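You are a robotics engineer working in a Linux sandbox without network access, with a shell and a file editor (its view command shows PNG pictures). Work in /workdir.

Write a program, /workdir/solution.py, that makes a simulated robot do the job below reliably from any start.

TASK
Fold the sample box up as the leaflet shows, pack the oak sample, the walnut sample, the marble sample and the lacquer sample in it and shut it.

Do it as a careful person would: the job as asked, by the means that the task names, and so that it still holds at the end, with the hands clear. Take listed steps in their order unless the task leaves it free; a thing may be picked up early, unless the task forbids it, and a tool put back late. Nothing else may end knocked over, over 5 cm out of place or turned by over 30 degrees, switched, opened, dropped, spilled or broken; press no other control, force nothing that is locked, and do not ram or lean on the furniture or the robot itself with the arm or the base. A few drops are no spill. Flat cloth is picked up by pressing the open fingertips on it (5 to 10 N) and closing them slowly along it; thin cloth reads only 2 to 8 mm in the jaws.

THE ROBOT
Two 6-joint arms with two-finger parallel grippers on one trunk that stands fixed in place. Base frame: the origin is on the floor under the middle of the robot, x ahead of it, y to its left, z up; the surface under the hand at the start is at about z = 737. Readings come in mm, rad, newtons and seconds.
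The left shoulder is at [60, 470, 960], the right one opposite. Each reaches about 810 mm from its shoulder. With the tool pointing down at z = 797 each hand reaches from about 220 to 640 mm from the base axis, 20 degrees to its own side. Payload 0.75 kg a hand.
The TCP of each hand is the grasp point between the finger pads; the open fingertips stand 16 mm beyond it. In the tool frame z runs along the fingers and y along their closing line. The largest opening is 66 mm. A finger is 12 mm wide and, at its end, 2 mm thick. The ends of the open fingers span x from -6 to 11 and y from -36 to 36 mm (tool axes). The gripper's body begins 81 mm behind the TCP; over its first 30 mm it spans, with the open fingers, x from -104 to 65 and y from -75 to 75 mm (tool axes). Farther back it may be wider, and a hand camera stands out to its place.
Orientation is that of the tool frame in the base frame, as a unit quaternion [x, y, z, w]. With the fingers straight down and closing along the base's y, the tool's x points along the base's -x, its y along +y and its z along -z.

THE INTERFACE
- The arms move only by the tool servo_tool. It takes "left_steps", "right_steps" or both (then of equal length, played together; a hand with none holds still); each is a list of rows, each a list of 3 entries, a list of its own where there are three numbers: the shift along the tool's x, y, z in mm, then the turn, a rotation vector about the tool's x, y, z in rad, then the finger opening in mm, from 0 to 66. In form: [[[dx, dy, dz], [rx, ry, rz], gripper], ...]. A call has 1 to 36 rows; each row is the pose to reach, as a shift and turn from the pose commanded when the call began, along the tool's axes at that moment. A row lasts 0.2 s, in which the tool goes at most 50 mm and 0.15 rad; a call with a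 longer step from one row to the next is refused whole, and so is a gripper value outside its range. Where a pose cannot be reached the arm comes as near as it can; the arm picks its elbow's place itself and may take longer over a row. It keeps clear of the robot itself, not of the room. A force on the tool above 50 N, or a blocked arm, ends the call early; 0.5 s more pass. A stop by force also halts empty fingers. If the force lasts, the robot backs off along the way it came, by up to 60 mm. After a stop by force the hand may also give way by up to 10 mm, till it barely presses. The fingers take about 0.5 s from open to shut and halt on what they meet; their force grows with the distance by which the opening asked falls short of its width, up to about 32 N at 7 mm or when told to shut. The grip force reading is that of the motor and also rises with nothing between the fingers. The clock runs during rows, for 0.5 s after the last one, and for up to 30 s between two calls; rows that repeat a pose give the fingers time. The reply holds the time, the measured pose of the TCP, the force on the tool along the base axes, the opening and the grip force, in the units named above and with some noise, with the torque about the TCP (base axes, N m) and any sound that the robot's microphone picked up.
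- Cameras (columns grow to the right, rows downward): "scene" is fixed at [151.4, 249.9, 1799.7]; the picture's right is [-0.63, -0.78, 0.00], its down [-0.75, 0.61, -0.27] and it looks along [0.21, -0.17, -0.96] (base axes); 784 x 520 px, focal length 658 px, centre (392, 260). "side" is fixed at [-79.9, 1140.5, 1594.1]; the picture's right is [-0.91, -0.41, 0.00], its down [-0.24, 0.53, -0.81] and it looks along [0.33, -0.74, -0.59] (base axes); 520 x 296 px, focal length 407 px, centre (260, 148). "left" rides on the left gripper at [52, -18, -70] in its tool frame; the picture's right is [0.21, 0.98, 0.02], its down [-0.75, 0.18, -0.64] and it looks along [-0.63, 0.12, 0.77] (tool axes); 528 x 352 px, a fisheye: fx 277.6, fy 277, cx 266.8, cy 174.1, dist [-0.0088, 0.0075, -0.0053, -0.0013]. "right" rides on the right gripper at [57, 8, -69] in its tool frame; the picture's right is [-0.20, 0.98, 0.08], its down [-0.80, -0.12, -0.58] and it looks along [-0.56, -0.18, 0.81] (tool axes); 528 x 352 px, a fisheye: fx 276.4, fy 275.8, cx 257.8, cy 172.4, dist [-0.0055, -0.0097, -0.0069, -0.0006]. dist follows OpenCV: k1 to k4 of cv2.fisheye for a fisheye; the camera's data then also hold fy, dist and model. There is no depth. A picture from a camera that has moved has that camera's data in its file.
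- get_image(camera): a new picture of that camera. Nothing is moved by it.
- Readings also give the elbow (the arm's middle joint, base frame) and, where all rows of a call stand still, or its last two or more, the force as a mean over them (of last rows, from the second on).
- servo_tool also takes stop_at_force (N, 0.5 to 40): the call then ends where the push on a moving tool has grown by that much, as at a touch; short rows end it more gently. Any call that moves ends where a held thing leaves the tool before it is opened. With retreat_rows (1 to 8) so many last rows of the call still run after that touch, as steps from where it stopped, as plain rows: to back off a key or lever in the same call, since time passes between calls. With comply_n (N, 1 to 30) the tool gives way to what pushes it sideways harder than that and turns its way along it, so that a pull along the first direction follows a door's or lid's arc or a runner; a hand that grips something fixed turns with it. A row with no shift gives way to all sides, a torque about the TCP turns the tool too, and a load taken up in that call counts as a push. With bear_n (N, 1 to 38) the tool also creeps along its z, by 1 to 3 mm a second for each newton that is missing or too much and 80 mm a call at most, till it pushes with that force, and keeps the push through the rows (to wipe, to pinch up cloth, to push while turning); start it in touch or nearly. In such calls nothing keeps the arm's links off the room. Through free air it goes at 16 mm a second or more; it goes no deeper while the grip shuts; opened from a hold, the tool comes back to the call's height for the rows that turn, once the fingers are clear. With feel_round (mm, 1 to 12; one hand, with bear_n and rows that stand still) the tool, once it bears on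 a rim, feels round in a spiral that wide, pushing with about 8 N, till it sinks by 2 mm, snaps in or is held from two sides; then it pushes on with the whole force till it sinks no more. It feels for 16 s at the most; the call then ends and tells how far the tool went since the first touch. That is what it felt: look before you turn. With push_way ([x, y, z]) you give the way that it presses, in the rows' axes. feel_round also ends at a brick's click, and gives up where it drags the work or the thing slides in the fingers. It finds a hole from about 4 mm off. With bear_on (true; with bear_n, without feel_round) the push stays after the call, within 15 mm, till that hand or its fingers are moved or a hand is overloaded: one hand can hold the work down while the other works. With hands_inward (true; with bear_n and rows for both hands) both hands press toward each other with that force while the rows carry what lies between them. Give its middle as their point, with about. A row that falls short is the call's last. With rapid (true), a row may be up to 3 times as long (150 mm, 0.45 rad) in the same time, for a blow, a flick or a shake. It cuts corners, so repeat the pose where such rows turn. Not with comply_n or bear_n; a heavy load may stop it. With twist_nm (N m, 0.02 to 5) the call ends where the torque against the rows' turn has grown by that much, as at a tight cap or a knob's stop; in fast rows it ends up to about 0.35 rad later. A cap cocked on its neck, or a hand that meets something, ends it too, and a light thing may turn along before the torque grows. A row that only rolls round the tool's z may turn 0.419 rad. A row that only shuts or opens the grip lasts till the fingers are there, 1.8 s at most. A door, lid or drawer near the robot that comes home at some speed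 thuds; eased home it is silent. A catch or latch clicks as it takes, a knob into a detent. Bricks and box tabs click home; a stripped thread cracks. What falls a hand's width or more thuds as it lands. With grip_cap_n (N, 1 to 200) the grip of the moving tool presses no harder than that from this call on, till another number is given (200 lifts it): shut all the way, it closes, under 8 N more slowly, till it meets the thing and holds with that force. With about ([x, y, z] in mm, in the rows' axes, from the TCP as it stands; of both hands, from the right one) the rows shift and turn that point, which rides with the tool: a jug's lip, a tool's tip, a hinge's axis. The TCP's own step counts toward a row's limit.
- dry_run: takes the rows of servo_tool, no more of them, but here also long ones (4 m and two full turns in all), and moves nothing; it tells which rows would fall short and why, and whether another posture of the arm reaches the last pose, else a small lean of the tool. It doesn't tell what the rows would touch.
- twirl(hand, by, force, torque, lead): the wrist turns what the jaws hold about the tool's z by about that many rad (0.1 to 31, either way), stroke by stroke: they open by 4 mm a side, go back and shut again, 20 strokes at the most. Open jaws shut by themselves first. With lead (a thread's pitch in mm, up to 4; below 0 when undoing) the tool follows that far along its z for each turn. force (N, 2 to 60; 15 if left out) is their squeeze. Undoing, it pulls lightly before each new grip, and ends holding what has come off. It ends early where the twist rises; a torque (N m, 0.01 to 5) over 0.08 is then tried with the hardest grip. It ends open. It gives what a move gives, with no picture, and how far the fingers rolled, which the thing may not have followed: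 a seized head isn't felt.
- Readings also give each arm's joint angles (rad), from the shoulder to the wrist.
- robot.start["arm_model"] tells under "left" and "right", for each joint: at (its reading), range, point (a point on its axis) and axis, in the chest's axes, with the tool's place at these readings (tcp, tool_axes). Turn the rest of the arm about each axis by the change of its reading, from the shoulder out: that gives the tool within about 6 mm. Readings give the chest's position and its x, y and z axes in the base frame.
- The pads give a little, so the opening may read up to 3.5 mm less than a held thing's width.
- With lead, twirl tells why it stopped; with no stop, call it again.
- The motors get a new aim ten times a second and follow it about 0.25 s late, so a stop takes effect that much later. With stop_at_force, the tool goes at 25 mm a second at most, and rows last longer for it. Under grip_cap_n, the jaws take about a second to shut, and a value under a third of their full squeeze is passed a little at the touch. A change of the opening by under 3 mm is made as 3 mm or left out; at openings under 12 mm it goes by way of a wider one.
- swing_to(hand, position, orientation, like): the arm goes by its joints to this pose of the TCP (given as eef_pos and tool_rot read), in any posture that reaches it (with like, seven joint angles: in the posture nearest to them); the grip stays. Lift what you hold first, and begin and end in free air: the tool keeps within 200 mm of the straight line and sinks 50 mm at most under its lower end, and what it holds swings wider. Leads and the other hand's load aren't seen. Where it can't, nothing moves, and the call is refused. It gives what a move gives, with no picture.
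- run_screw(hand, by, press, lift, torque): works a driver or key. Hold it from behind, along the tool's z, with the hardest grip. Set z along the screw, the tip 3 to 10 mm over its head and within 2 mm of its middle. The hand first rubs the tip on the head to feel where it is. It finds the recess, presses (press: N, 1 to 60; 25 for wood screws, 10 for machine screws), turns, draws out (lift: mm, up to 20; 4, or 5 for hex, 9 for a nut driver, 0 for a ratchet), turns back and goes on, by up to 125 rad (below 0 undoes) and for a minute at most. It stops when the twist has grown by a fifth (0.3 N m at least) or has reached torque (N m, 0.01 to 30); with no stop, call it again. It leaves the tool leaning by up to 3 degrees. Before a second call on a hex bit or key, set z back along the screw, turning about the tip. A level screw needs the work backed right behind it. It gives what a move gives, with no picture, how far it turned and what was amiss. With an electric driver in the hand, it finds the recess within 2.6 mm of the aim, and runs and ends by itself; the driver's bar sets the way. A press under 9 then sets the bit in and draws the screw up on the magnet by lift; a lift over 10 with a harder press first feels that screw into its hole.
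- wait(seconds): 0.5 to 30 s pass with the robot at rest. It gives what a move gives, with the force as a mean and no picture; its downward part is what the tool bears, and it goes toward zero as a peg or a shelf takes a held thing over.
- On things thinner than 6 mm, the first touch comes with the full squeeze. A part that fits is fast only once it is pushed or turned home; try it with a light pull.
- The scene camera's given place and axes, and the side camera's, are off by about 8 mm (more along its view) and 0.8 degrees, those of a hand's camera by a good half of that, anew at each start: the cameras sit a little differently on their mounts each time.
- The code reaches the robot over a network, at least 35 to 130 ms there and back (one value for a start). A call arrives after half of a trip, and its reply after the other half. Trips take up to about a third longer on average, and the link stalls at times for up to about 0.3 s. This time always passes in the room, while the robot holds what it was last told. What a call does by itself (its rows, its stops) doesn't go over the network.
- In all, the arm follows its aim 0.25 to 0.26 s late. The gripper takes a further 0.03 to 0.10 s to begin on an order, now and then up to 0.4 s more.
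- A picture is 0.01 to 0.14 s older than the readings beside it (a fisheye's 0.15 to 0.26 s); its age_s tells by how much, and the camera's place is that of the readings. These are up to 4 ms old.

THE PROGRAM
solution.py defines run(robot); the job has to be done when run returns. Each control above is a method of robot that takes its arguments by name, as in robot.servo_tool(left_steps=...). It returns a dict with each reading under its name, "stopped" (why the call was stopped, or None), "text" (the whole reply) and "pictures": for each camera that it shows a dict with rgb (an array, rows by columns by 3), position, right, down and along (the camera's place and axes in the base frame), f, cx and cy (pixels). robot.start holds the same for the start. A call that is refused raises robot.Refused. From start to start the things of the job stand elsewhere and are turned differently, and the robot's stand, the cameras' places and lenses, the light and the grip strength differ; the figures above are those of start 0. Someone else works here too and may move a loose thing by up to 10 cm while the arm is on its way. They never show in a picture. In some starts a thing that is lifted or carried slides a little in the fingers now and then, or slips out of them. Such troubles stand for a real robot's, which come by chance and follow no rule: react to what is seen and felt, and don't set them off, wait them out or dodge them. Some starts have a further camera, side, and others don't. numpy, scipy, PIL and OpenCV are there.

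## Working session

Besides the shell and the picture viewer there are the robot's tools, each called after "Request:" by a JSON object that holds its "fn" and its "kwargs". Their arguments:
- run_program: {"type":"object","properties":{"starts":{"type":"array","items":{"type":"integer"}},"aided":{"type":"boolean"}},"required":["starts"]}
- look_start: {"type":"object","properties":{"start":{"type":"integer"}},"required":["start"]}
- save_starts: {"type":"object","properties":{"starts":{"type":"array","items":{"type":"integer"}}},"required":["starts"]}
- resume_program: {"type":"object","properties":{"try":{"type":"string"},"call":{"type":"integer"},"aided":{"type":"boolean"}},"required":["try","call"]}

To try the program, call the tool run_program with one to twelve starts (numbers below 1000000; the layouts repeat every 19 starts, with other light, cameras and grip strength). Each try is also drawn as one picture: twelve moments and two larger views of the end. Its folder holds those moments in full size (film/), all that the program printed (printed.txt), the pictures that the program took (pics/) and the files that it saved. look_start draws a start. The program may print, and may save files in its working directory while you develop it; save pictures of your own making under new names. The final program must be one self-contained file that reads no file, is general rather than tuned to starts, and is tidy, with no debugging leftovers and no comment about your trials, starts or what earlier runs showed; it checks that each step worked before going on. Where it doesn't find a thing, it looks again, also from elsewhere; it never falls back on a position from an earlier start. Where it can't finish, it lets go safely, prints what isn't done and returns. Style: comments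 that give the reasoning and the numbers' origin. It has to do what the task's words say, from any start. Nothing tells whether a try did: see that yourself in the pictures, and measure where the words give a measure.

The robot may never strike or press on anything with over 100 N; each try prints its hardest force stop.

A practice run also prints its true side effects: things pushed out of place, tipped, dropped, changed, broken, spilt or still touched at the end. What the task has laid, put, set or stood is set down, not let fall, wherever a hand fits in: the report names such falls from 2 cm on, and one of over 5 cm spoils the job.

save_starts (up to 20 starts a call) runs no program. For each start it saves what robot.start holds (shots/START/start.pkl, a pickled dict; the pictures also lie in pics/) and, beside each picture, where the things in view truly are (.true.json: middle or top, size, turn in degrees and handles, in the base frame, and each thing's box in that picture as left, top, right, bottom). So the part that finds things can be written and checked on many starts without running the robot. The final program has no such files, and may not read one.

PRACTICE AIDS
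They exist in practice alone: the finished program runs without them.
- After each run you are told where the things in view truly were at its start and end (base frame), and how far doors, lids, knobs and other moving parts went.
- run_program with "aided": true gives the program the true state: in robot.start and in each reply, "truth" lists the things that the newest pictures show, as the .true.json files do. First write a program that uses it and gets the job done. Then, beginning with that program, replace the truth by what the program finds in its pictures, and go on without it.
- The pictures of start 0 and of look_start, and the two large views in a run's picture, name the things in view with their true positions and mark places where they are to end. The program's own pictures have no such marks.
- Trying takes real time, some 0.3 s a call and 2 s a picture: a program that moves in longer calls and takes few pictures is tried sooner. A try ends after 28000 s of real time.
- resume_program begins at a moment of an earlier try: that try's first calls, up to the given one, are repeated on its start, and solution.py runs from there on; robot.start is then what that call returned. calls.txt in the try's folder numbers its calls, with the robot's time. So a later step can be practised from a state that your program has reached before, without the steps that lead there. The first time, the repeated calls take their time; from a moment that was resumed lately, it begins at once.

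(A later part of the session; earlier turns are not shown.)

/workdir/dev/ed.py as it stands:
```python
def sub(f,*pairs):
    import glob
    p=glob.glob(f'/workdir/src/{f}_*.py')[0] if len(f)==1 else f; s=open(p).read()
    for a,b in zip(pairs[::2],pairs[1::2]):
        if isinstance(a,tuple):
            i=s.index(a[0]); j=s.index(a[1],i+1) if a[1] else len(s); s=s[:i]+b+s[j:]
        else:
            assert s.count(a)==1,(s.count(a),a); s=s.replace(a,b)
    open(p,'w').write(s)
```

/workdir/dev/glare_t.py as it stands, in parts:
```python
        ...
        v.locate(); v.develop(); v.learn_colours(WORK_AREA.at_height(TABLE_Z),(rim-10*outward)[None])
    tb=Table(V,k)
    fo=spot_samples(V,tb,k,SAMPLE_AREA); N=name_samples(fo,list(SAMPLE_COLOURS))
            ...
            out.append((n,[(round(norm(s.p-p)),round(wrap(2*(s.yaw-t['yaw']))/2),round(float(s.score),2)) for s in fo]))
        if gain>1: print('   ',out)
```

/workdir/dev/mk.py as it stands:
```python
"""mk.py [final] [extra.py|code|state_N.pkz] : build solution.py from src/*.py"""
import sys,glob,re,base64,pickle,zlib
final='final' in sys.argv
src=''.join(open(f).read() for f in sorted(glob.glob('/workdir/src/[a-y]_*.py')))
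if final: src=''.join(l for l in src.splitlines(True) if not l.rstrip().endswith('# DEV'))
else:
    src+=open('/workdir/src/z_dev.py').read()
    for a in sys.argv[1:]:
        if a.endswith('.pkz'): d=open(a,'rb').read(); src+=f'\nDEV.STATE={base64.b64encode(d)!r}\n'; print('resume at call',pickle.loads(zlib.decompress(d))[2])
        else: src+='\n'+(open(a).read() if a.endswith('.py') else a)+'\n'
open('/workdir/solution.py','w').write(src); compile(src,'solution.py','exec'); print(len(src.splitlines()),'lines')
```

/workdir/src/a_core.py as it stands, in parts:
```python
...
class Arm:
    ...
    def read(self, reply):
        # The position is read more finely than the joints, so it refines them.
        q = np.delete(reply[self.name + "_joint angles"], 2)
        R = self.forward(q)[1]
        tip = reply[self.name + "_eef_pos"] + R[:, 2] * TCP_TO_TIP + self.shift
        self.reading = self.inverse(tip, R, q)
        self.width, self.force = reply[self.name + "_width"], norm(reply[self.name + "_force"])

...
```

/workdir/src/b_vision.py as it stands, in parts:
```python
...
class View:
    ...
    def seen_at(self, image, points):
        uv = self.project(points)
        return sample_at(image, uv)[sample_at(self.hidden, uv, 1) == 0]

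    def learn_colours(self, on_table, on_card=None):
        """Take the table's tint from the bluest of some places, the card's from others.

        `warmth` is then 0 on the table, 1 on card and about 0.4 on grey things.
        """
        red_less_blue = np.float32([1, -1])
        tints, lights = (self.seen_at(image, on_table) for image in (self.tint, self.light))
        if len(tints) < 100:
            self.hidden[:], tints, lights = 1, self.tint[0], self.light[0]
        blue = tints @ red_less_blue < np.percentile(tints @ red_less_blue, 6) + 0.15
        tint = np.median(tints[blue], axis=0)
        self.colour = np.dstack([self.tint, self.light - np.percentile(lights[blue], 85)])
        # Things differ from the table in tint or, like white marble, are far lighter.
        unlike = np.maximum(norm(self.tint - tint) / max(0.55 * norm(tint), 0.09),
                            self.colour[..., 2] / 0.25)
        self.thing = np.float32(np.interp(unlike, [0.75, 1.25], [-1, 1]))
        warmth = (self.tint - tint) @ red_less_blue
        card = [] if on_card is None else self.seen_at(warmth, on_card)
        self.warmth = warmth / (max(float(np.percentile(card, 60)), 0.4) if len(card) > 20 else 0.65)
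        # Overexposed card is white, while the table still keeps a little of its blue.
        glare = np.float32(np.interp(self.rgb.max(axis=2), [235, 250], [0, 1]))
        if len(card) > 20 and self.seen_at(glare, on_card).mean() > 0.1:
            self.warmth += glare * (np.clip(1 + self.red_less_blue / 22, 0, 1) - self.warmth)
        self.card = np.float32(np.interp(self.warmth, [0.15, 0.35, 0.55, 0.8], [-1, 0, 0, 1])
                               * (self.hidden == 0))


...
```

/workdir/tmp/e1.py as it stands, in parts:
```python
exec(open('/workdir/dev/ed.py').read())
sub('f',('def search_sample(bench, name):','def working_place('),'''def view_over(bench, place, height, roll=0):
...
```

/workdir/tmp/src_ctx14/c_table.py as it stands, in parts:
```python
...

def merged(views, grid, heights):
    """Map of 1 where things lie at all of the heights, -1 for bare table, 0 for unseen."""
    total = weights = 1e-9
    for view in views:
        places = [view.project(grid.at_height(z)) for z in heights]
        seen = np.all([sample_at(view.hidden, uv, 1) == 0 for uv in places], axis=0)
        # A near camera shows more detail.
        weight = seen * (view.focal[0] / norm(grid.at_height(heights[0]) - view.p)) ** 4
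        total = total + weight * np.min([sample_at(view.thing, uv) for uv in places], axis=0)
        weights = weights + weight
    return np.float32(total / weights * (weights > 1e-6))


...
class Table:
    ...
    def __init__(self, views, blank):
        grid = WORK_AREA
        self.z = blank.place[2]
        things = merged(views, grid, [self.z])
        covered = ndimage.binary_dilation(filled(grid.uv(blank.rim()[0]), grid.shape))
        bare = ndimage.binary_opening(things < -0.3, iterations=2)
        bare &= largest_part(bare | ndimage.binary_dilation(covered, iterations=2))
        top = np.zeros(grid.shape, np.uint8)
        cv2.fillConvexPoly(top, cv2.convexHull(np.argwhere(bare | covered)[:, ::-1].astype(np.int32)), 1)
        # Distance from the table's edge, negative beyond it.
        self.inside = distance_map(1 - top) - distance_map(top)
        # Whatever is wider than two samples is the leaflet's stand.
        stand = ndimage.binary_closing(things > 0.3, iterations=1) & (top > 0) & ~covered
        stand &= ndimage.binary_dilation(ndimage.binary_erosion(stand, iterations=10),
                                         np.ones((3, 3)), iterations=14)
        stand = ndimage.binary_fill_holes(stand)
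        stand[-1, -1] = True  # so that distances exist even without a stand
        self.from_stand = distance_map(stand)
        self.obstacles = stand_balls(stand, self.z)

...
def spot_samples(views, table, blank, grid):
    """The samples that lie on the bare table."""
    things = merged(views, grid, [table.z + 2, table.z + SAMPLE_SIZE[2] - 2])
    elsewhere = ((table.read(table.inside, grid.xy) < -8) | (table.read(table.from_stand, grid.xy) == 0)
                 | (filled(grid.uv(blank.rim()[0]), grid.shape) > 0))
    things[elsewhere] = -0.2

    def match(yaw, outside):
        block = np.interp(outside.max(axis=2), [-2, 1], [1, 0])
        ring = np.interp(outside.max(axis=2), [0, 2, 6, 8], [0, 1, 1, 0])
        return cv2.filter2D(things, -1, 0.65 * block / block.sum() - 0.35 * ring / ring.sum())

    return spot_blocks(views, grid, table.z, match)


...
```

```bash
cd /workdir && cp -r src tmp/src_ctx16 && python3 - <<'E'
exec(open('/workdir/dev/ed.py').read())
sub('b', """        if len(card) > 20 and self.seen_at(glare, on_card).mean() > 0.1:
""","""        self.dazzled = self.seen_at(glare, on_table).sum() > 0.4 * len(tints)
        if len(card) > 20 and self.seen_at(glare, on_card).mean() > 0.1:
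""")
sub('c', """def merged(views, grid, heights):""", '''def well_exposed(views):
    return [view for view in views if not view.dazzled] or views


def merged(views, grid, heights):''',
"things = merged(views, grid, [self.z])","things = merged(well_exposed(views), grid, [self.z])",
'''    things = merged(views, grid, [table.z + 2,''','''    views = well_exposed(views)
    things = merged(views, grid, [table.z + 2,''')
E
sed -i "s/    tb=Table(V,k)/    tb=Table(V,k); print([int(v.dazzled) for v in V])/; s/if gain>1: print/if 0: print/" dev/glare_t.py; python3 dev/glare_t.py
python3 - <<'E'
import glob,numpy as np
from PIL import Image
R={}
for d in sorted(glob.glob('/workdir/runs/1[012]*_start*')):
    for s in('left','right'):
        fs=sorted(glob.glob(d+f'/pics/*_{s}.png'))
        if len(fs)>12: R[(d.split('start')[1],s)]=int(np.median([np.percentile(np.array(Image.open(f)).max(2)[20:120,150:400],50) for f in fs[2:12]]))
print(sorted(R.values())); print(sorted(R.items(),key=lambda e:-e[1])[:4])
E
```

```text
[1, 1, 1, 1, 1, 1, 0, 0, 0, 0, 0, 0]
118_start37 1 inside 33685 stand 5048 4 {'oak': (4, 0.91), 'walnut': (4, 0.8), 'marble': (3, 0.9), 'lacquer': (1, 0.88)}
[1, 1, 1, 1, 1, 1, 1, 1, 1, 1, 1, 1]
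118_start37 2.3 inside 27972 stand 2708 4 {'oak': (4, 0.84), 'walnut': (7, 0.85), 'marble': (3, 0.84), 'lacquer': (4, 0.8)}
[0, 0, 0, 0, 0, 0, 0, 0, 0, 0, 0, 0]
122_start41 1 inside 29874 stand 3891 4 {'oak': (3, 0.92), 'walnut': (2, 0.91), 'marble': (4, 0.91), 'lacquer': (2, 0.94)}
[0, 0, 0, 0, 0, 0, 1, 1, 1, 1, 1, 1]
122_start41 2.3 inside 26682 stand 2192 5 {'oak': (3, 0.93), 'walnut': (4, 0.91), 'marble': (4, 0.92), 'lacquer': (2, 0.94)}
[0, 0, 0, 0, 0, 0, 0, 0, 0, 0, 0, 0]
122_start47 1 inside 30124 stand 3312 4 {'oak': (1, 0.9), 'walnut': (2, 0.89), 'marble': (1, 0.93), 'lacquer': (0, 0.93)}
[0, 0, 0, 0, 0, 0, 1, 1, 1, 1, 1, 1]
122_start47 2.3 inside 30028 stand 2226 4 {'oak': (2, 0.89), 'walnut': (2, 0.91), 'marble': (1, 0.94), 'lacquer': (0, 0.93)}
[0, 0, 0, 0, 0, 0, 0, 0, 0, 0, 0, 0]
122_start42 1 inside 31675 stand 4255 4 {'oak': (1, 0.91), 'walnut': (3, 0.92), 'marble': (1, 0.93), 'lacquer': (2, 0.85)}
[0, 0, 0, 0, 0, 0, 1, 1, 1, 1, 1, 1]
122_start42 2.3 inside 30430 stand 4244 4 {'oak': (1, 0.92), 'walnut': (3, 0.91), 'marble': (1, 0.91), 'lacquer': (2, 0.89)}
[88, 89, 91, 95, 104, 106, 107, 108, 109, 110, 111, 112, 118, 119, 119, 126, 127, 130, 130, 130, 131, 131, 132, 133, 134, 135, 135, 136, 137, 140, 140, 142, 142, 143, 144, 144, 147, 148, 148, 148, 151, 152, 152, 153, 154, 155, 156, 157, 160, 161, 162, 171, 172, 172, 180, 182, 185, 186, 187, 189, 190, 199, 213, 213, 214, 220, 255]
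[(('37', 'left'), 255), (('45', 'left'), 220), (('42', 'left'), 214), (('10', 'left'), 213)]
```

```bash
cd /workdir && python3 dev/mk.py "DEV.patience=16"
```

```text
2669 lines
```

Request:
{"fn": "run_program", "kwargs": {"starts": [57,58,59,62,64,65,68,71,72,73,74,75], "aided": true}}

```text
start 57: the program ran to its end; ended at 1887 s after 803 calls; force stops 0; side effects: none; picture: runs/125_start57/film.png
truly, at the start (base frame, mm): sample box middle [489.0, 228.0, 738.0], turned 12.0 degrees; oak sample middle [308.0, -141.0, 746.0], turned -9.0 degrees; sample box inside top [489.0, 229.0, 740.0], turned 12.0 degrees; walnut sample middle [508.0, -53.0, 746.0], turned 55.0 degrees; marble sample middle [348.0, -17.0, 746.0], turned -122.0 degrees; lacquer sample middle [447.0, -187.0, 746.0], turned -153.0 degrees; sample box left side middle [376.0, 203.0, 738.0], turned to 0.0 degrees (shut 90.0, open 0.0); sample box left front ear middle [400.0, 93.0, 738.0], turned to -0.0 degrees (shut 90.0, open 0.0); sample box left back ear middle [353.0, 311.0, 738.0], turned to 0.0 degrees (shut 90.0, open 0.0); sample box front wall middle [512.0, 119.0, 738.0], turned to -0.0 degrees (shut 90.0, open 0.0); sample box wall top middle [518.0, 93.0, 738.0], turned to -0.0 degrees (shut 90.0, open 0.0); sample box back wall middle [466.0, 336.0, 738.0], turned to -0.0 degrees (shut 90.0, open 0.0); sample box inner wall middle [523.0, 66.0, 738.0], turned to 0.0 degrees (shut 90.0, open 0.0); sample box left lid wing middle [340.0, 420.0, 738.0], turned to 0.0 degrees (shut 90.0, open 0.0); sample box right side middle [602.0, 252.0, 738.0], turned to 0.0 degrees (shut 90.0, open 0.0); sample box right front ear middle [625.0, 142.0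, 738.0], turned to -0.0 degrees (shut 90.0, open 0.0)
truly, at the end (base frame, mm): sample box middle [386.0, -43.0, 738.0], turned 1.0 degrees; oak sample middle [419.0, -1.0, 749.0], turned 0.0 degrees; sample box inside top [386.0, -42.0, 740.0], turned 1.0 degrees; walnut sample middle [353.0, -1.0, 749.0], turned 180.0 degrees; marble sample middle [423.0, -69.0, 749.0], turned -2.0 degrees; lacquer sample middle [353.0, -71.0, 749.0], turned 2.0 degrees; sample box left front ear middle [325.0, -128.0, 763.0], turned to 89.6 degrees (shut 90.0, open 0.0); sample box wall top middle [387.0, -127.0, 786.0], turned to 89.5 degrees (shut 90.0, open 0.0); sample box front wall middle [387.0, -130.0, 763.0], turned to 89.4 degrees (shut 90.0, open 0.0); sample box inner wall middle [387.0, -123.0, 763.0], turned to 89.6 degrees (shut 90.0, open 0.0); sample box lid flap middle [387.0, -118.0, 767.0], turned to 86.9 degrees (shut 90.0, open 0.0); sample box right front ear middle [449.0, -126.0, 763.0], turned to 89.6 degrees (shut 90.0, open 0.0); sample box left side middle [294.0, -45.0, 763.0], turned to 89.7 degrees (shut 90.0, open 0.0); sample box left lid wing middle [300.0, -41.0, 768.0], turned to 92.7 degrees (shut 90.0, open 0.0); sample box lid middle [386.0, -36.0, 786.0], turned to 92.7 degrees (shut 90.0, open 0.0); sample box left back ear middle [320.0, 39.0, 762.0], turned to 89.4 degrees (shut 90.0, open 0.0)
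truly, parts that move: sample box left side turns from 90 (shut) to 0 (open) degrees: 0 at the start, 0 to 131.5 on the way, 89.7 at the end; sample box left front ear turns from 90 (shut) to 0 (open) degrees: -0 at the start, -0 to 142.1 on the way, 89.6 at the end; sample box left back ear turns from 90 (shut) to 0 (open) degrees: 0 at the start, 0 to 154.1 on the way, 89.4 at the end; sample box front wall turns from 90 (shut) to 0 (open) degrees: -0 at the start, -0.1 to 93.8 on the way, 89.4 at the end; sample box wall top turns from 90 (shut) to 0 (open) degrees: -0 at the start, -0.1 to 93.9 on the way, 89.5 at the end; sample box back wall turns from 90 (shut) to 0 (open) degrees: -0 at the start, -2 to 90.6 on the way, 87.4 at the end; sample box inner wall turns from 90 (shut) to 0 (open) degrees: 0 at the start, -0.2 to 124.2 on the way, 89.6 at the end; sample box left lid wing turns from 90 (shut) to 0 (open) degrees: 0 at the start, 0 to 155.8 on the way, 92.7 at the end

start 58: the program ran to its end; ended at 2057 s after 875 calls; force stops 0; side effects: none; picture: runs/125_start58/film.png
truly, at the start (base frame, mm): sample box middle [373.0, 129.0, 738.0], turned -12.0 degrees; oak sample middle [449.0, -283.0, 745.0], turned 145.0 degrees; sample box inside top [373.0, 130.0, 740.0], turned -12.0 degrees; walnut sample middle [561.0, -149.0, 745.0], turned -105.0 degrees; marble sample middle [254.0, -151.0, 745.0], turned -112.0 degrees; lacquer sample middle [224.0, -258.0, 745.0], turned 69.0 degrees; sample box left front ear middle [237.0, 42.0, 738.0], turned to -0.0 degrees (shut 90.0, open 0.0); sample box left side middle [260.0, 152.0, 738.0], turned to 0.0 degrees (shut 90.0, open 0.0); sample box inner wall middle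 [339.0, -33.0, 738.0], turned to 0.0 degrees (shut 90.0, open 0.0); sample box front wall middle [350.0, 20.0, 738.0], turned to -0.0 degrees (shut 90.0, open 0.0); sample box wall top middle [345.0, -7.0, 738.0], turned to -0.0 degrees (shut 90.0, open 0.0); sample box left back ear middle [282.0, 260.0, 738.0], turned to 0.0 degrees (shut 90.0, open 0.0); sample box back wall middle [395.0, 237.0, 738.0], turned to -0.0 degrees (shut 90.0, open 0.0); sample box right front ear middle [463.0, -5.0, 738.0], turned to -0.0 degrees (shut 90.0, open 0.0); sample box right side middle [486.0, 105.0, 738.0], turned to 0.0 degrees (shut 90.0, open 0.0); sample box right back ear middle [508.0, 213.0, 738.0], turned to 0.0 degrees (shut 90.0, open 0.0)
truly, at the end (base frame, mm): sample box middle [411.0, -50.0, 738.0], turned -1.0 degrees; oak sample middle [446.0, -13.0, 748.0], turned 180.0 degrees; sample box inside top [411.0, -48.0, 740.0], turned -1.0 degrees; walnut sample middle [380.0, -6.0, 748.0], turned -1.0 degrees; marble sample middle [447.0, -85.0, 748.0], turned -1.0 degrees; lacquer sample middle [379.0, -91.0, 748.0], turned 1.0 degrees; sample box left front ear middle [347.0, -132.0, 763.0], turned to 89.6 degrees (shut 90.0, open 0.0); sample box wall top middle [409.0, -134.0, 786.0], turned to 88.2 degrees (shut 90.0, open 0.0); sample box lid flap middle [409.0, -125.0, 777.0], turned to 89.4 degrees (shut 90.0, open 0.0); sample box front wall middle [409.0, -137.0, 762.0], turned to 89.4 degrees (shut 90.0, open 0.0); sample box inner wall middle [409.0, -130.0, 763.0], turned to 91.0 degrees (shut 90.0, open 0.0); sample box right front ear middle [472.0, -135.0, 763.0], turned to 89.6 degrees (shut 90.0, open 0.0); sample box left lid wing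 middle [325.0, -45.0, 773.0], turned to 92.4 degrees (shut 90.0, open 0.0); sample box left side middle [319.0, -48.0, 762.0], turned to 89.2 degrees (shut 90.0, open 0.0); sample box lid middle [411.0, -43.0, 792.0], turned to 89.2 degrees (shut 90.0, open 0.0); sample box left back ear middle [348.0, 35.0, 763.0], turned to 89.4 degrees (shut 90.0, open 0.0)
truly, parts that move: sample box left front ear turns from 90 (shut) to 0 (open) degrees: -0 at the start, -2.3 to 142.3 on the way, 89.6 at the end; sample box left side turns from 90 (shut) to 0 (open) degrees: 0 at the start, 0 to 135.5 on the way, 89.2 at the end; sample box inner wall turns from 90 (shut) to 0 (open) degrees: 0 at the start, -0.3 to 119.7 on the way, 91 at the end; sample box front wall turns from 90 (shut) to 0 (open) degrees: -0 at the start, -0.1 to 93.8 on the way, 89.4 at the end; sample box wall top turns from 90 (shut) to 0 (open) degrees: -0 at the start, -0.2 to 90.3 on the way, 88.2 at the end; sample box left back ear turns from 90 (shut) to 0 (open) degrees: 0 at the start, -2.3 to 154 on the way, 89.4 at the end; sample box back wall turns from 90 (shut) to 0 (open) degrees: -0 at the start, -0.6 to 90.6 on the way, 87.1 at the end; sample box right front ear turns from 90 (shut) to 0 (open) degrees: -0 at the start, -3.4 to 138.3 on the way, 89.6 at the end

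start 59: the program ran to its end; ended at 1787 s after 773 calls; force stops 1, the hardest at 50 N; side effects: none; picture: runs/125_start59/film.png
truly, at the start (base frame, mm): sample box middle [481.0, 190.0, 733.0], turned 13.0 degrees; oak sample middle [457.0, -168.0, 740.0], turned -19.0 degrees; sample box inside top [480.0, 191.0, 734.0], turned 13.0 degrees; walnut sample middle [305.0, -159.0, 740.0], turned 94.0 degrees; marble sample middle [531.0, -239.0, 740.0], turned -91.0 degrees; lacquer sample middle [364.0, -62.0, 740.0], turned -152.0 degrees; sample box left side middle [368.0, 164.0, 733.0], turned to 0.0 degrees (shut 90.0, open 0.0); sample box left front ear middle [392.0, 55.0, 733.0], turned to -0.0 degrees (shut 90.0, open 0.0); sample box left back ear middle [344.0, 272.0, 733.0], turned to 0.0 degrees (shut 90.0, open 0.0); sample box front wall middle [505.0, 81.0, 733.0], turned to -0.0 degrees (shut 90.0, open 0.0); sample box wall top middle [511.0, 55.0, 733.0], turned to -0.0 degrees (shut 90.0, open 0.0); sample box back wall middle [457.0, 298.0, 733.0], turned to -0.0 degrees (shut 90.0, open 0.0); sample box inner wall middle [517.0, 29.0, 733.0], turned to 0.0 degrees (shut 90.0, open 0.0); sample box left lid wing middle [330.0, 381.0, 733.0], turned to 0.0 degrees (shut 90.0, open 0.0); sample box right side middle [594.0, 215.0, 733.0], turned to 0.0 degrees (shut 90.0, open 0.0); sample box lid middle [434.0, 401.0, 733.0], turned to 0.0 degrees (shut 90.0, open 0.0)
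truly, at the end (base frame, mm): sample box middle [397.0, -29.0, 733.0], turned 1.0 degrees; oak sample middle [431.0, 8.0, 743.0], turned 1.0 degrees; sample box inside top [397.0, -28.0, 734.0], turned 1.0 degrees; walnut sample middle [365.0, 7.0, 743.0], turned -178.0 degrees; marble sample middle [432.0, -62.0, 743.0], turned -177.0 degrees; lacquer sample middle [366.0, -66.0, 743.0], turned 2.0 degrees; sample box left front ear middle [336.0, -114.0, 757.0], turned to 89.6 degrees (shut 90.0, open 0.0); sample box wall top middle [399.0, -113.0, 781.0], turned to 88.2 degrees (shut 90.0, open 0.0); sample box front wall middle [399.0, -116.0, 757.0], turned to 89.4 degrees (shut 90.0, open 0.0); sample box inner wall middle [399.0, -109.0, 758.0], turned to 91.0 degrees (shut 90.0, open 0.0); sample box lid flap middle [399.0, -105.0, 760.0], turned to 86.6 degrees (shut 90.0, open 0.0); sample box right front ear middle [461.0, -111.0, 757.0], turned to 89.6 degrees (shut 90.0, open 0.0); sample box left back ear middle [330.0, 52.0, 757.0], turned to 89.4 degrees (shut 90.0, open 0.0); sample box back wall middle [394.0, 58.0, 757.0], turned to 87.4 degrees (shut 90.0, open 0.0); sample box left side middle [305.0, -32.0, 757.0], turned to 89.6 degrees (shut 90.0, open 0.0); sample box left lid wing middle [310.0, -27.0, 762.0], turned to 92.5 degrees (shut 90.0, open 0.0)
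truly, parts that move: sample box left side turns from 90 (shut) to 0 (open) degrees: 0 at the start, 0 to 137.2 on the way, 89.6 at the end; sample box left front ear turns from 90 (shut) to 0 (open) degrees: -0 at the start, -5.7 to 144.4 on the way, 89.6 at the end; sample box left back ear turns from 90 (shut) to 0 (open) degrees: 0 at the start, -5.7 to 153.3 on the way, 89.4 at the end; sample box front wall turns from 90 (shut) to 0 (open) degrees: -0 at the start, -0.1 to 90.7 on the way, 89.4 at the end; sample box wall top turns from 90 (shut) to 0 (open) degrees: -0 at the start, -0 to 94 on the way, 88.2 at the end; sample box back wall turns from 90 (shut) to 0 (open) degrees: -0 at the start, -2.1 to 90.6 on the way, 87.4 at the end; sample box inner wall turns from 90 (shut) to 0 (open) degrees: 0 at the start, -0.4 to 125.2 on the way, 91 at the end; sample box left lid wing turns from 90 (shut) to 0 (open) degrees: 0 at the start, 0 to 156.9 on the way, 92.5 at the end

start 62: the program ran to its end; ended at 2739 s after 1265 calls; force stops 1, the hardest at 50 N; side effects: none; picture: runs/125_start62/film.png
truly, at the start (base frame, mm): sample box middle [304.0, 249.0, 746.0], turned 48.0 degrees; oak sample middle [579.0, 3.0, 753.0], turned 156.0 degrees; sample box inside top [303.0, 250.0, 748.0], turned 48.0 degrees; walnut sample middle [547.0, -100.0, 753.0], turned -81.0 degrees; marble sample middle [604.0, 117.0, 753.0], turned -145.0 degrees; lacquer sample middle [442.0, -24.0, 753.0], turned 88.0 degrees; sample box right side middle [381.0, 336.0, 746.0], turned to 0.0 degrees (shut 90.0, open 0.0); sample box front wall middle [387.0, 176.0, 746.0], turned to -0.0 degrees (shut 90.0, open 0.0); sample box wall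 top middle [407.0, 157.0, 746.0], turned to -0.0 degrees (shut 90.0, open 0.0); sample box right front ear middle [465.0, 261.0, 746.0], turned to -0.0 degrees (shut 90.0, open 0.0); sample box back wall middle [221.0, 323.0, 746.0], turned to -0.0 degrees (shut 90.0, open 0.0); sample box left side middle [227.0, 163.0, 746.0], turned to 0.0 degrees (shut 90.0, open 0.0); sample box inner wall middle [427.0, 140.0, 746.0], turned to 0.0 degrees (shut 90.0, open 0.0); sample box right back ear middle [298.0, 409.0, 746.0], turned to 0.0 degrees (shut 90.0, open 0.0); sample box left front ear middle [311.0, 88.0, 746.0], turned to -0.0 degrees (shut 90.0, open 0.0); sample box left back ear middle [145.0, 236.0, 746.0], turned to 0.0 degrees (shut 90.0, open 0.0)
truly, at the end (base frame, mm): sample box middle [406.0, -71.0, 746.0], turned 6.0 degrees; oak sample middle [614.0, -51.0, 753.0], turned 127.0 degrees; sample box inside top [406.0, -69.0, 748.0], turned 6.0 degrees; walnut sample middle [564.0, -231.0, 753.0], turned -65.0 degrees; marble sample middle [600.0, 171.0, 753.0], turned -121.0 degrees; lacquer sample middle [613.0, -148.0, 753.0], turned 120.0 degrees; sample box lid flap middle [373.0, 245.0, 747.0], turned to 0.7 degrees (shut 90.0, open 0.0); leaflet middle [492.0, 554.0, 877.0], turned -49.0 degrees; sample box left front ear middle [352.0, -160.0, 770.0], turned to 89.6 degrees (shut 90.0, open 0.0); sample box wall top middle [414.0, -154.0, 794.0], turned to 94.9 degrees (shut 90.0, open 0.0); sample box front wall middle [415.0, -157.0, 770.0], turned to 89.4 degrees (shut 90.0, open 0.0); sample box inner wall middle [414.0, -150.0, 770.0], turned to 84.2 degrees (shut 90.0, open 0.0); sample box left lid wing middle [278.0, 136.0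, 747.0], turned to 0.6 degrees (shut 90.0, open 0.0); sample box lid middle [384.0, 144.0, 746.0], turned to 0.1 degrees (shut 90.0, open 0.0); sample box left side middle [315.0, -80.0, 771.0], turned to 89.9 degrees (shut 90.0, open 0.0); sample box right lid wing middle [488.0, 158.0, 746.0], turned to 0.1 degrees (shut 90.0, open 0.0)
truly, parts that move: sample box right side turns from 90 (shut) to 0 (open) degrees: 0 at the start, 0 to 135.5 on the way, 89.9 at the end; sample box front wall turns from 90 (shut) to 0 (open) degrees: -0 at the start, -0.1 to 90.6 on the way, 89.4 at the end; sample box wall top turns from 90 (shut) to 0 (open) degrees: -0 at the start, -0 to 95.3 on the way, 94.9 at the end; sample box right front ear turns from 90 (shut) to 0 (open) degrees: -0 at the start, -2.3 to 146 on the way, 89.6 at the end; sample box back wall turns from 90 (shut) to 0 (open) degrees: -0 at the start, -2.7 to 0.3 on the way, -0.1 at the end; sample box left side turns from 90 (shut) to 0 (open) degrees: 0 at the start, 0 to 136.1 on the way, 89.9 at the end; sample box inner wall turns from 90 (shut) to 0 (open) degrees: 0 at the start, -0.4 to 127.6 on the way, 84.2 at the end; sample box right back ear turns from 90 (shut) to 0 (open) degrees: 0 at the start, -2.3 to 156.5 on the way, 92.1 at the end
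Could not fold and lock the front wall: the front wall's tabs did not click home.

start 64: the program ran to its end; ended at 1920 s after 840 calls; force stops 0; side effects: none; picture: runs/125_start64/film.png
truly, at the start (base frame, mm): sample box middle [379.0, 164.0, 734.0], turned 13.0 degrees; oak sample middle [431.0, -102.0, 741.0], turned 3.0 degrees; sample box inside top [379.0, 166.0, 735.0], turned 13.0 degrees; walnut sample middle [492.0, -225.0, 741.0], turned -179.0 degrees; marble sample middle [391.0, -264.0, 741.0], turned -126.0 degrees; lacquer sample middle [316.0, -112.0, 741.0], turned 12.0 degrees; sample box left side middle [266.0, 139.0, 734.0], turned to 0.0 degrees (shut 90.0, open 0.0); sample box left front ear middle [291.0, 29.0, 734.0], turned to -0.0 degrees (shut 90.0, open 0.0); sample box front wall middle [403.0, 56.0, 734.0], turned to -0.0 degrees (shut 90.0, open 0.0); sample box wall top middle [409.0, 29.0, 734.0], turned to -0.0 degrees (shut 90.0, open 0.0); sample box left back ear middle [242.0, 246.0, 734.0], turned to 0.0 degrees (shut 90.0, open 0.0); sample box inner wall middle [415.0, 3.0, 734.0], turned to 0.0 degrees (shut 90.0, open 0.0); sample box back wall middle [355.0, 272.0, 734.0], turned to -0.0 degrees (shut 90.0, open 0.0); sample box right side middle [492.0, 190.0, 734.0], turned to 0.0 degrees (shut 90.0, open 0.0); sample box right front ear middle [516.0, 80.0, 734.0], turned to -0.0 degrees (shut 90.0, open 0.0); sample box left lid wing middle [228.0, 355.0, 734.0], turned to 0.0 degrees (shut 90.0, open 0.0)
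truly, at the end (base frame, mm): sample box middle [410.0, -30.0, 734.0], turned -1.0 degrees; oak sample middle [446.0, 13.0, 744.0], turned -1.0 degrees; sample box inside top [410.0, -28.0, 735.0], turned -1.0 degrees; walnut sample middle [380.0, 11.0, 744.0], turned -179.0 degrees; marble sample middle [446.0, -63.0, 744.0], turned -2.0 degrees; lacquer sample middle [381.0, -63.0, 744.0], turned -1.0 degrees; sample box wall top middle [409.0, -114.0, 782.0], turned to 89.2 degrees (shut 90.0, open 0.0); sample box left front ear middle [346.0, -113.0, 758.0], turned to 89.6 degrees (shut 90.0, open 0.0); sample box front wall middle [409.0, -117.0, 758.0], turned to 89.4 degrees (shut 90.0, open 0.0); sample box inner wall middle [409.0, -110.0, 758.0], turned to 90.0 degrees (shut 90.0, open 0.0); sample box lid flap middle [409.0, -105.0, 760.0], turned to 86.4 degrees (shut 90.0, open 0.0); sample box right front ear middle [471.0, -114.0, 758.0], turned to 89.6 degrees (shut 90.0, open 0.0); sample box left back ear middle [346.0, 54.0, 758.0], turned to 89.4 degrees (shut 90.0, open 0.0); sample box back wall middle [411.0, 58.0, 758.0], turned to 87.4 degrees (shut 90.0, open 0.0); sample box left side middle [318.0, -29.0, 758.0], turned to 89.6 degrees (shut 90.0, open 0.0); sample box left lid wing middle [324.0, -25.0, 762.0], turned to 93.1 degrees (shut 90.0, open 0.0)
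truly, parts that move: sample box left side turns from 90 (shut) to 0 (open) degrees: 0 at the start, 0 to 135.9 on the way, 89.6 at the end; sample box left front ear turns from 90 (shut) to 0 (open) degrees: -0 at the start, -3 to 143.6 on the way, 89.6 at the end; sample box front wall turns from 90 (shut) to 0 (open) degrees: -0 at the start, -0.1 to 92.3 on the way, 89.4 at the end; sample box wall top turns from 90 (shut) to 0 (open) degrees: -0 at the start, -0.1 to 93.9 on the way, 89.2 at the end; sample box left back ear turns from 90 (shut) to 0 (open) degrees: 0 at the start, -3 to 152.9 on the way, 89.4 at the end; sample box inner wall turns from 90 (shut) to 0 (open) degrees: 0 at the start, -0.2 to 122.1 on the way, 90 at the end; sample box back wall turns from 90 (shut) to 0 (open) degrees: -0 at the start, -1.4 to 90.6 on the way, 87.4 at the end; sample box right side turns from 90 (shut) to 0 (open) degrees: 0 at the start, 0 to 134.8 on the way, 89.6 at the end

start 65: the program ran to its end; ended at 1924 s after 833 calls; force stops 0; side effects: none; picture: runs/125_start65/film.png
truly, at the start (base frame, mm): sample box middle [374.0, 224.0, 732.0], turned 8.0 degrees; oak sample middle [386.0, -147.0, 739.0], turned 111.0 degrees; sample box inside top [374.0, 226.0, 733.0], turned 8.0 degrees; walnut sample middle [297.0, -45.0, 739.0], turned -160.0 degrees; marble sample middle [510.0, -135.0, 739.0], turned -128.0 degrees; lacquer sample middle [313.0, -211.0, 739.0], turned 168.0 degrees; sample box front wall middle [389.0, 114.0, 732.0], turned to -0.0 degrees (shut 90.0, open 0.0); sample box wall top middle [393.0, 87.0, 732.0], turned to -0.0 degrees (shut 90.0, open 0.0); sample box left side middle [260.0,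 208.0, 732.0], turned to 0.0 degrees (shut 90.0, open 0.0); sample box right side middle [489.0, 240.0, 732.0], turned to 0.0 degrees (shut 90.0, open 0.0); sample box inner wall middle [397.0, 60.0, 732.0], turned to 0.0 degrees (shut 90.0, open 0.0); sample box left front ear middle [275.0, 97.0, 732.0], turned to -0.0 degrees (shut 90.0, open 0.0); sample box right front ear middle [504.0, 128.0, 732.0], turned to -0.0 degrees (shut 90.0, open 0.0); sample box back wall middle [359.0, 334.0, 732.0], turned to -0.0 degrees (shut 90.0, open 0.0); sample box left back ear middle [245.0, 317.0, 732.0], turned to 0.0 degrees (shut 90.0, open 0.0); sample box right back ear middle [473.0, 349.0, 732.0], turned to 0.0 degrees (shut 90.0, open 0.0)
truly, at the end (base frame, mm): sample box middle [400.0, -26.0, 732.0], turned 1.0 degrees; oak sample middle [434.0, 10.0, 742.0], turned -178.0 degrees; sample box inside top [400.0, -25.0, 733.0], turned 1.0 degrees; walnut sample middle [367.0, 10.0, 742.0], turned 0.0 degrees; marble sample middle [434.0, -61.0, 742.0], turned 1.0 degrees; lacquer sample middle [365.0, -62.0, 742.0], turned -179.0 degrees; sample box left front ear middle [339.0, -111.0, 756.0], turned to 89.6 degrees (shut 90.0, open 0.0); sample box wall top middle [402.0, -110.0, 780.0], turned to 88.4 degrees (shut 90.0, open 0.0); sample box front wall middle [402.0, -113.0, 756.0], turned to 89.4 degrees (shut 90.0, open 0.0); sample box inner wall middle [401.0, -106.0, 756.0], turned to 90.8 degrees (shut 90.0, open 0.0); sample box lid flap middle [401.0, -102.0, 760.0], turned to 87.0 degrees (shut 90.0, open 0.0); sample box right front ear middle [464.0, -109.0, 756.0], turned to 89.6 degrees (shut 90.0, open 0.0); sample box left back ear middle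 [334.0, 56.0, 756.0], turned to 89.4 degrees (shut 90.0, open 0.0); sample box back wall middle [399.0, 61.0, 756.0], turned to 87.4 degrees (shut 90.0, open 0.0); sample box left side middle [308.0, -28.0, 756.0], turned to 89.6 degrees (shut 90.0, open 0.0); sample box left lid wing middle [314.0, -24.0, 761.0], turned to 93.1 degrees (shut 90.0, open 0.0)
truly, parts that move: sample box front wall turns from 90 (shut) to 0 (open) degrees: -0 at the start, -0.1 to 90.6 on the way, 89.4 at the end; sample box wall top turns from 90 (shut) to 0 (open) degrees: -0 at the start, -0.1 to 93.9 on the way, 88.4 at the end; sample box left side turns from 90 (shut) to 0 (open) degrees: 0 at the start, 0 to 135.5 on the way, 89.6 at the end; sample box right side turns from 90 (shut) to 0 (open) degrees: 0 at the start, 0 to 135.2 on the way, 89.6 at the end; sample box inner wall turns from 90 (shut) to 0 (open) degrees: 0 at the start, -0.3 to 125.7 on the way, 90.8 at the end; sample box left front ear turns from 90 (shut) to 0 (open) degrees: -0 at the start, -2.3 to 143.6 on the way, 89.6 at the end; sample box right front ear turns from 90 (shut) to 0 (open) degrees: -0 at the start, -1.8 to 146.3 on the way, 89.6 at the end; sample box back wall turns from 90 (shut) to 0 (open) degrees: -0 at the start, -4.1 to 90.6 on the way, 87.4 at the end

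start 68: the program ran to its end; ended at 1794 s after 782 calls; force stops 0; side effects: none; picture: runs/125_start68/film.png
truly, at the start (base frame, mm): sample box middle [403.0, 100.0, 733.0], turned 20.0 degrees; oak sample middle [577.0, -249.0, 740.0], turned 61.0 degrees; sample box inside top [402.0, 101.0, 735.0], turned 20.0 degrees; walnut sample middle [507.0, -172.0, 740.0], turned -176.0 degrees; marble sample middle [467.0, -295.0, 740.0], turned 35.0 degrees; lacquer sample middle [331.0, -172.0, 740.0], turned -84.0 degrees; sample box left side middle [294.0, 61.0, 733.0], turned to 0.0 degrees (shut 90.0, open 0.0); sample box left front ear middle [332.0, -45.0, 733.0], turned to -0.0 degrees (shut 90.0, open 0.0); sample box front wall middle [440.0, -4.0, 733.0], turned to -0.0 degrees (shut 90.0, open 0.0); sample box wall top middle [449.0, -30.0, 733.0], turned to -0.0 degrees (shut 90.0, open 0.0); sample box left back ear middle [257.0, 165.0, 733.0], turned to 0.0 degrees (shut 90.0, open 0.0); sample box back wall middle [366.0, 204.0, 733.0], turned to -0.0 degrees (shut 90.0, open 0.0); sample box inner wall middle [458.0, -56.0, 733.0], turned to -0.0 degrees (shut 90.0, open 0.0); sample box right side middle [512.0, 139.0, 733.0], turned to 0.0 degrees (shut 90.0, open 0.0); sample box right front ear middle [549.0, 33.0, 733.0], turned to -0.0 degrees (shut 90.0, open 0.0); sample box right back ear middle [474.0, 242.0, 733.0], turned to 0.0 degrees (shut 90.0, open 0.0)
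truly, at the end (base frame, mm): sample box middle [401.0, -29.0, 733.0], turned 1.0 degrees; oak sample middle [432.0, 8.0, 743.0], turned 1.0 degrees; sample box inside top [401.0, -27.0, 735.0], turned 1.0 degrees; walnut sample middle [366.0, 11.0, 743.0], turned -179.0 degrees; marble sample middle [435.0, -62.0, 743.0], turned -178.0 degrees; lacquer sample middle [369.0, -66.0, 743.0], turned 2.0 degrees; sample box left front ear middle [340.0, -114.0, 757.0], turned to 89.6 degrees (shut 90.0, open 0.0); sample box wall top middle [403.0, -112.0, 781.0], turned to 92.1 degrees (shut 90.0, open 0.0); sample box front wall middle [403.0, -115.0, 757.0], turned to 89.4 degrees (shut 90.0, open 0.0); sample box inner wall middle [403.0, -108.0, 757.0], turned to 87.0 degrees (shut 90.0, open 0.0); sample box lid flap middle [403.0, -104.0, 761.0], turned to 86.8 degrees (shut 90.0, open 0.0); sample box left back ear middle [334.0, 53.0, 757.0], turned to 89.4 degrees (shut 90.0, open 0.0); sample box right front ear middle [465.0, -110.0, 757.0], turned to 89.6 degrees (shut 90.0, open 0.0); sample box back wall middle [398.0, 59.0, 757.0], turned to 87.4 degrees (shut 90.0, open 0.0); sample box left side middle [309.0, -31.0, 757.0], turned to 89.6 degrees (shut 90.0, open 0.0); sample box left lid wing middle [315.0, -27.0, 762.0], turned to 93.1 degrees (shut 90.0, open 0.0)
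truly, parts that move: sample box left side turns from 90 (shut) to 0 (open) degrees: 0 at the start, 0 to 133.6 on the way, 89.6 at the end; sample box left front ear turns from 90 (shut) to 0 (open) degrees: -0 at the start, -0.1 to 147.5 on the way, 89.6 at the end; sample box front wall turns from 90 (shut) to 0 (open) degrees: -0 at the start, -0.1 to 90.6 on the way, 89.4 at the end; sample box wall top turns from 90 (shut) to 0 (open) degrees: -0 at the start, -0 to 95.2 on the way, 92.1 at the end; sample box left back ear turns from 90 (shut) to 0 (open) degrees: 0 at the start, 0 to 155.2 on the way, 89.4 at the end; sample box back wall turns from 90 (shut) to 0 (open) degrees: -0 at the start, -0.5 to 90.6 on the way, 87.4 at the end; sample box inner wall turns from 90 (shut) to 0 (open) degrees: -0 at the start, -1 to 110 on the way, 87 at the end; sample box right side turns from 90 (shut) to 0 (open) degrees: 0 at the start, 0 to 134 on the way, 89.6 at the end

start 71: the program ran to its end; ended at 1690 s after 720 calls; force stops 0; side effects: none; picture: runs/125_start71/film.png
truly, at the start (base frame, mm): sample box middle [399.0, 244.0, 738.0], turned 7.0 degrees; oak sample middle [419.0, -22.0, 746.0], turned 65.0 degrees; sample box inside top [399.0, 246.0, 740.0], turned 7.0 degrees; walnut sample middle [294.0, -173.0, 746.0], turned -64.0 degrees; marble sample middle [284.0, -68.0, 746.0], turned 9.0 degrees; lacquer sample middle [429.0, -147.0, 746.0], turned 75.0 degrees; sample box right back ear middle [500.0, 368.0, 738.0], turned to 0.0 degrees (shut 90.0, open 0.0); sample box right side middle [514.0, 259.0, 738.0], turned to 0.0 degrees (shut 90.0, open 0.0); sample box back wall middle [385.0, 354.0, 738.0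], turned to -0.0 degrees (shut 90.0, open 0.0); sample box inner wall middle [420.0, 80.0, 738.0], turned to 0.0 degrees (shut 90.0, open 0.0); sample box right lid wing middle [477.0, 475.0, 738.0], turned to 0.0 degrees (shut 90.0, open 0.0); sample box wall top middle [417.0, 107.0, 738.0], turned to -0.0 degrees (shut 90.0, open 0.0); sample box lid middle [372.0, 459.0, 738.0], turned to 0.0 degrees (shut 90.0, open 0.0); sample box left front ear middle [299.0, 118.0, 738.0], turned to -0.0 degrees (shut 90.0, open 0.0); leaflet middle [695.0, 407.0, 869.0], turned -88.0 degrees; sample box right front ear middle [528.0, 147.0, 738.0], turned to -0.0 degrees (shut 90.0, open 0.0)
truly, at the end (base frame, mm): sample box middle [397.0, -22.0, 738.0], turned 0.0 degrees; oak sample middle [431.0, 17.0, 749.0], turned -176.0 degrees; sample box inside top [397.0, -21.0, 740.0], turned 0.0 degrees; walnut sample middle [365.0, 15.0, 749.0], turned 0.0 degrees; marble sample middle [432.0, -56.0, 749.0], turned 1.0 degrees; lacquer sample middle [366.0, -59.0, 749.0], turned 179.0 degrees; sample box wall top middle [397.0, -106.0, 786.0], turned to 91.0 degrees (shut 90.0, open 0.0); sample box left front ear middle [335.0, -106.0, 762.0], turned to 89.6 degrees (shut 90.0, open 0.0); sample box front wall middle [397.0, -109.0, 762.0], turned to 89.4 degrees (shut 90.0, open 0.0); sample box inner wall middle [397.0, -102.0, 762.0], turned to 88.2 degrees (shut 90.0, open 0.0); sample box lid flap middle [397.0, -98.0, 766.0], turned to 86.9 degrees (shut 90.0, open 0.0); sample box right front ear middle [460.0, -106.0, 762.0], turned to 89.6 degrees (shut 90.0, open 0.0); sample box left back ear middle [332.0, 61.0, 762.0], turned to 89.4 degrees (shut 90.0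, open 0.0); sample box back wall middle [396.0, 65.0, 762.0], turned to 87.4 degrees (shut 90.0, open 0.0); sample box left side middle [305.0, -23.0, 762.0], turned to 89.6 degrees (shut 90.0, open 0.0); sample box left lid wing middle [311.0, -19.0, 767.0], turned to 92.9 degrees (shut 90.0, open 0.0)
truly, parts that move: sample box right back ear turns from 90 (shut) to 0 (open) degrees: 0 at the start, -0.1 to 155.1 on the way, 89.4 at the end; sample box right side turns from 90 (shut) to 0 (open) degrees: 0 at the start, 0 to 134.1 on the way, 89.6 at the end; sample box back wall turns from 90 (shut) to 0 (open) degrees: -0 at the start, -1.8 to 90.6 on the way, 87.4 at the end; sample box inner wall turns from 90 (shut) to 0 (open) degrees: 0 at the start, -0.3 to 109 on the way, 88.2 at the end; sample box right lid wing turns from 90 (shut) to 0 (open) degrees: 0 at the start, -0.1 to 154.3 on the way, 91.8 at the end; sample box wall top turns from 90 (shut) to 0 (open) degrees: -0 at the start, -0.1 to 94 on the way, 91 at the end; sample box lid turns from 90 (shut) to 0 (open) degrees: 0 at the start, -2 to 92.7 on the way, 92.7 at the end; sample box left front ear turns from 90 (shut) to 0 (open) degrees: -0 at the start, -0.1 to 144.3 on the way, 89.6 at the end

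start 72: the program ran to its end; ended at 1713 s after 739 calls; force stops 0; side effects: none; picture: runs/125_start72/film.png
truly, at the start (base frame, mm): sample box middle [472.0, 234.0, 736.0], turned 2.0 degrees; oak sample middle [567.0, -74.0, 744.0], turned 161.0 degrees; sample box inside top [472.0, 236.0, 737.0], turned 2.0 degrees; walnut sample middle [350.0, -78.0, 744.0], turned -57.0 degrees; marble sample middle [543.0, -199.0, 744.0], turned 155.0 degrees; lacquer sample middle [465.0, -111.0, 744.0], turned -110.0 degrees; sample box left front ear middle [362.0, 117.0, 736.0], turned to -0.0 degrees (shut 90.0, open 0.0); sample box left side middle [357.0, 229.0, 736.0], turned to 0.0 degrees (shut 90.0, open 0.0); sample box front wall middle [477.0, 123.0, 736.0], turned to -0.0 degrees (shut 90.0, open 0.0); sample box wall top middle [478.0, 96.0, 736.0], turned to -0.0 degrees (shut 90.0, open 0.0); sample box inner wall middle [479.0, 69.0, 736.0], turned to 0.0 degrees (shut 90.0, open 0.0); sample box left back ear middle [352.0, 339.0, 736.0], turned to 0.0 degrees (shut 90.0, open 0.0); sample box back wall middle [468.0, 345.0, 736.0], turned to -0.0 degrees (shut 90.0, open 0.0); sample box right front ear middle [592.0, 126.0, 736.0], turned to -0.0 degrees (shut 90.0, open 0.0); sample box right side middle [588.0, 239.0, 736.0], turned to 0.0 degrees (shut 90.0, open 0.0); sample box left lid wing middle [357.0, 449.0, 736.0], turned to 0.0 degrees (shut 90.0, open 0.0)
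truly, at the end (base frame, mm): sample box middle [406.0, -23.0, 736.0], turned 2.0 degrees; oak sample middle [438.0, 23.0, 747.0], turned -178.0 degrees; sample box inside top [406.0, -21.0, 737.0], turned 2.0 degrees; walnut sample middle [373.0, 15.0, 747.0], turned 2.0 degrees; marble sample middle [442.0, -54.0, 747.0], turned -176.0 degrees; lacquer sample middle [375.0, -59.0, 747.0], turned 3.0 degrees; sample box left front ear middle [347.0, -109.0, 760.0], turned to 89.6 degrees (shut 90.0, open 0.0); sample box wall top middle [409.0, -107.0, 784.0], turned to 88.7 degrees (shut 90.0, open 0.0); sample box front wall middle [410.0, -110.0, 760.0], turned to 89.4 degrees (shut 90.0, open 0.0); sample box inner wall middle [409.0, -103.0, 761.0], turned to 90.5 degrees (shut 90.0, open 0.0); sample box lid flap middle [409.0, -98.0, 764.0], turned to 86.9 degrees (shut 90.0, open 0.0); sample box right front ear middle [472.0, -104.0, 760.0], turned to 89.6 degrees (shut 90.0, open 0.0); sample box left back ear middle [338.0, 58.0, 760.0], turned to 89.4 degrees (shut 90.0, open 0.0); sample box back wall middle [402.0, 65.0, 760.0], turned to 87.4 degrees (shut 90.0, open 0.0); sample box left side middle [314.0, -27.0, 760.0], turned to 89.6 degrees (shut 90.0, open 0.0); sample box left lid wing middle [320.0, -23.0, 765.0], turned to 92.4 degrees (shut 90.0, open 0.0)
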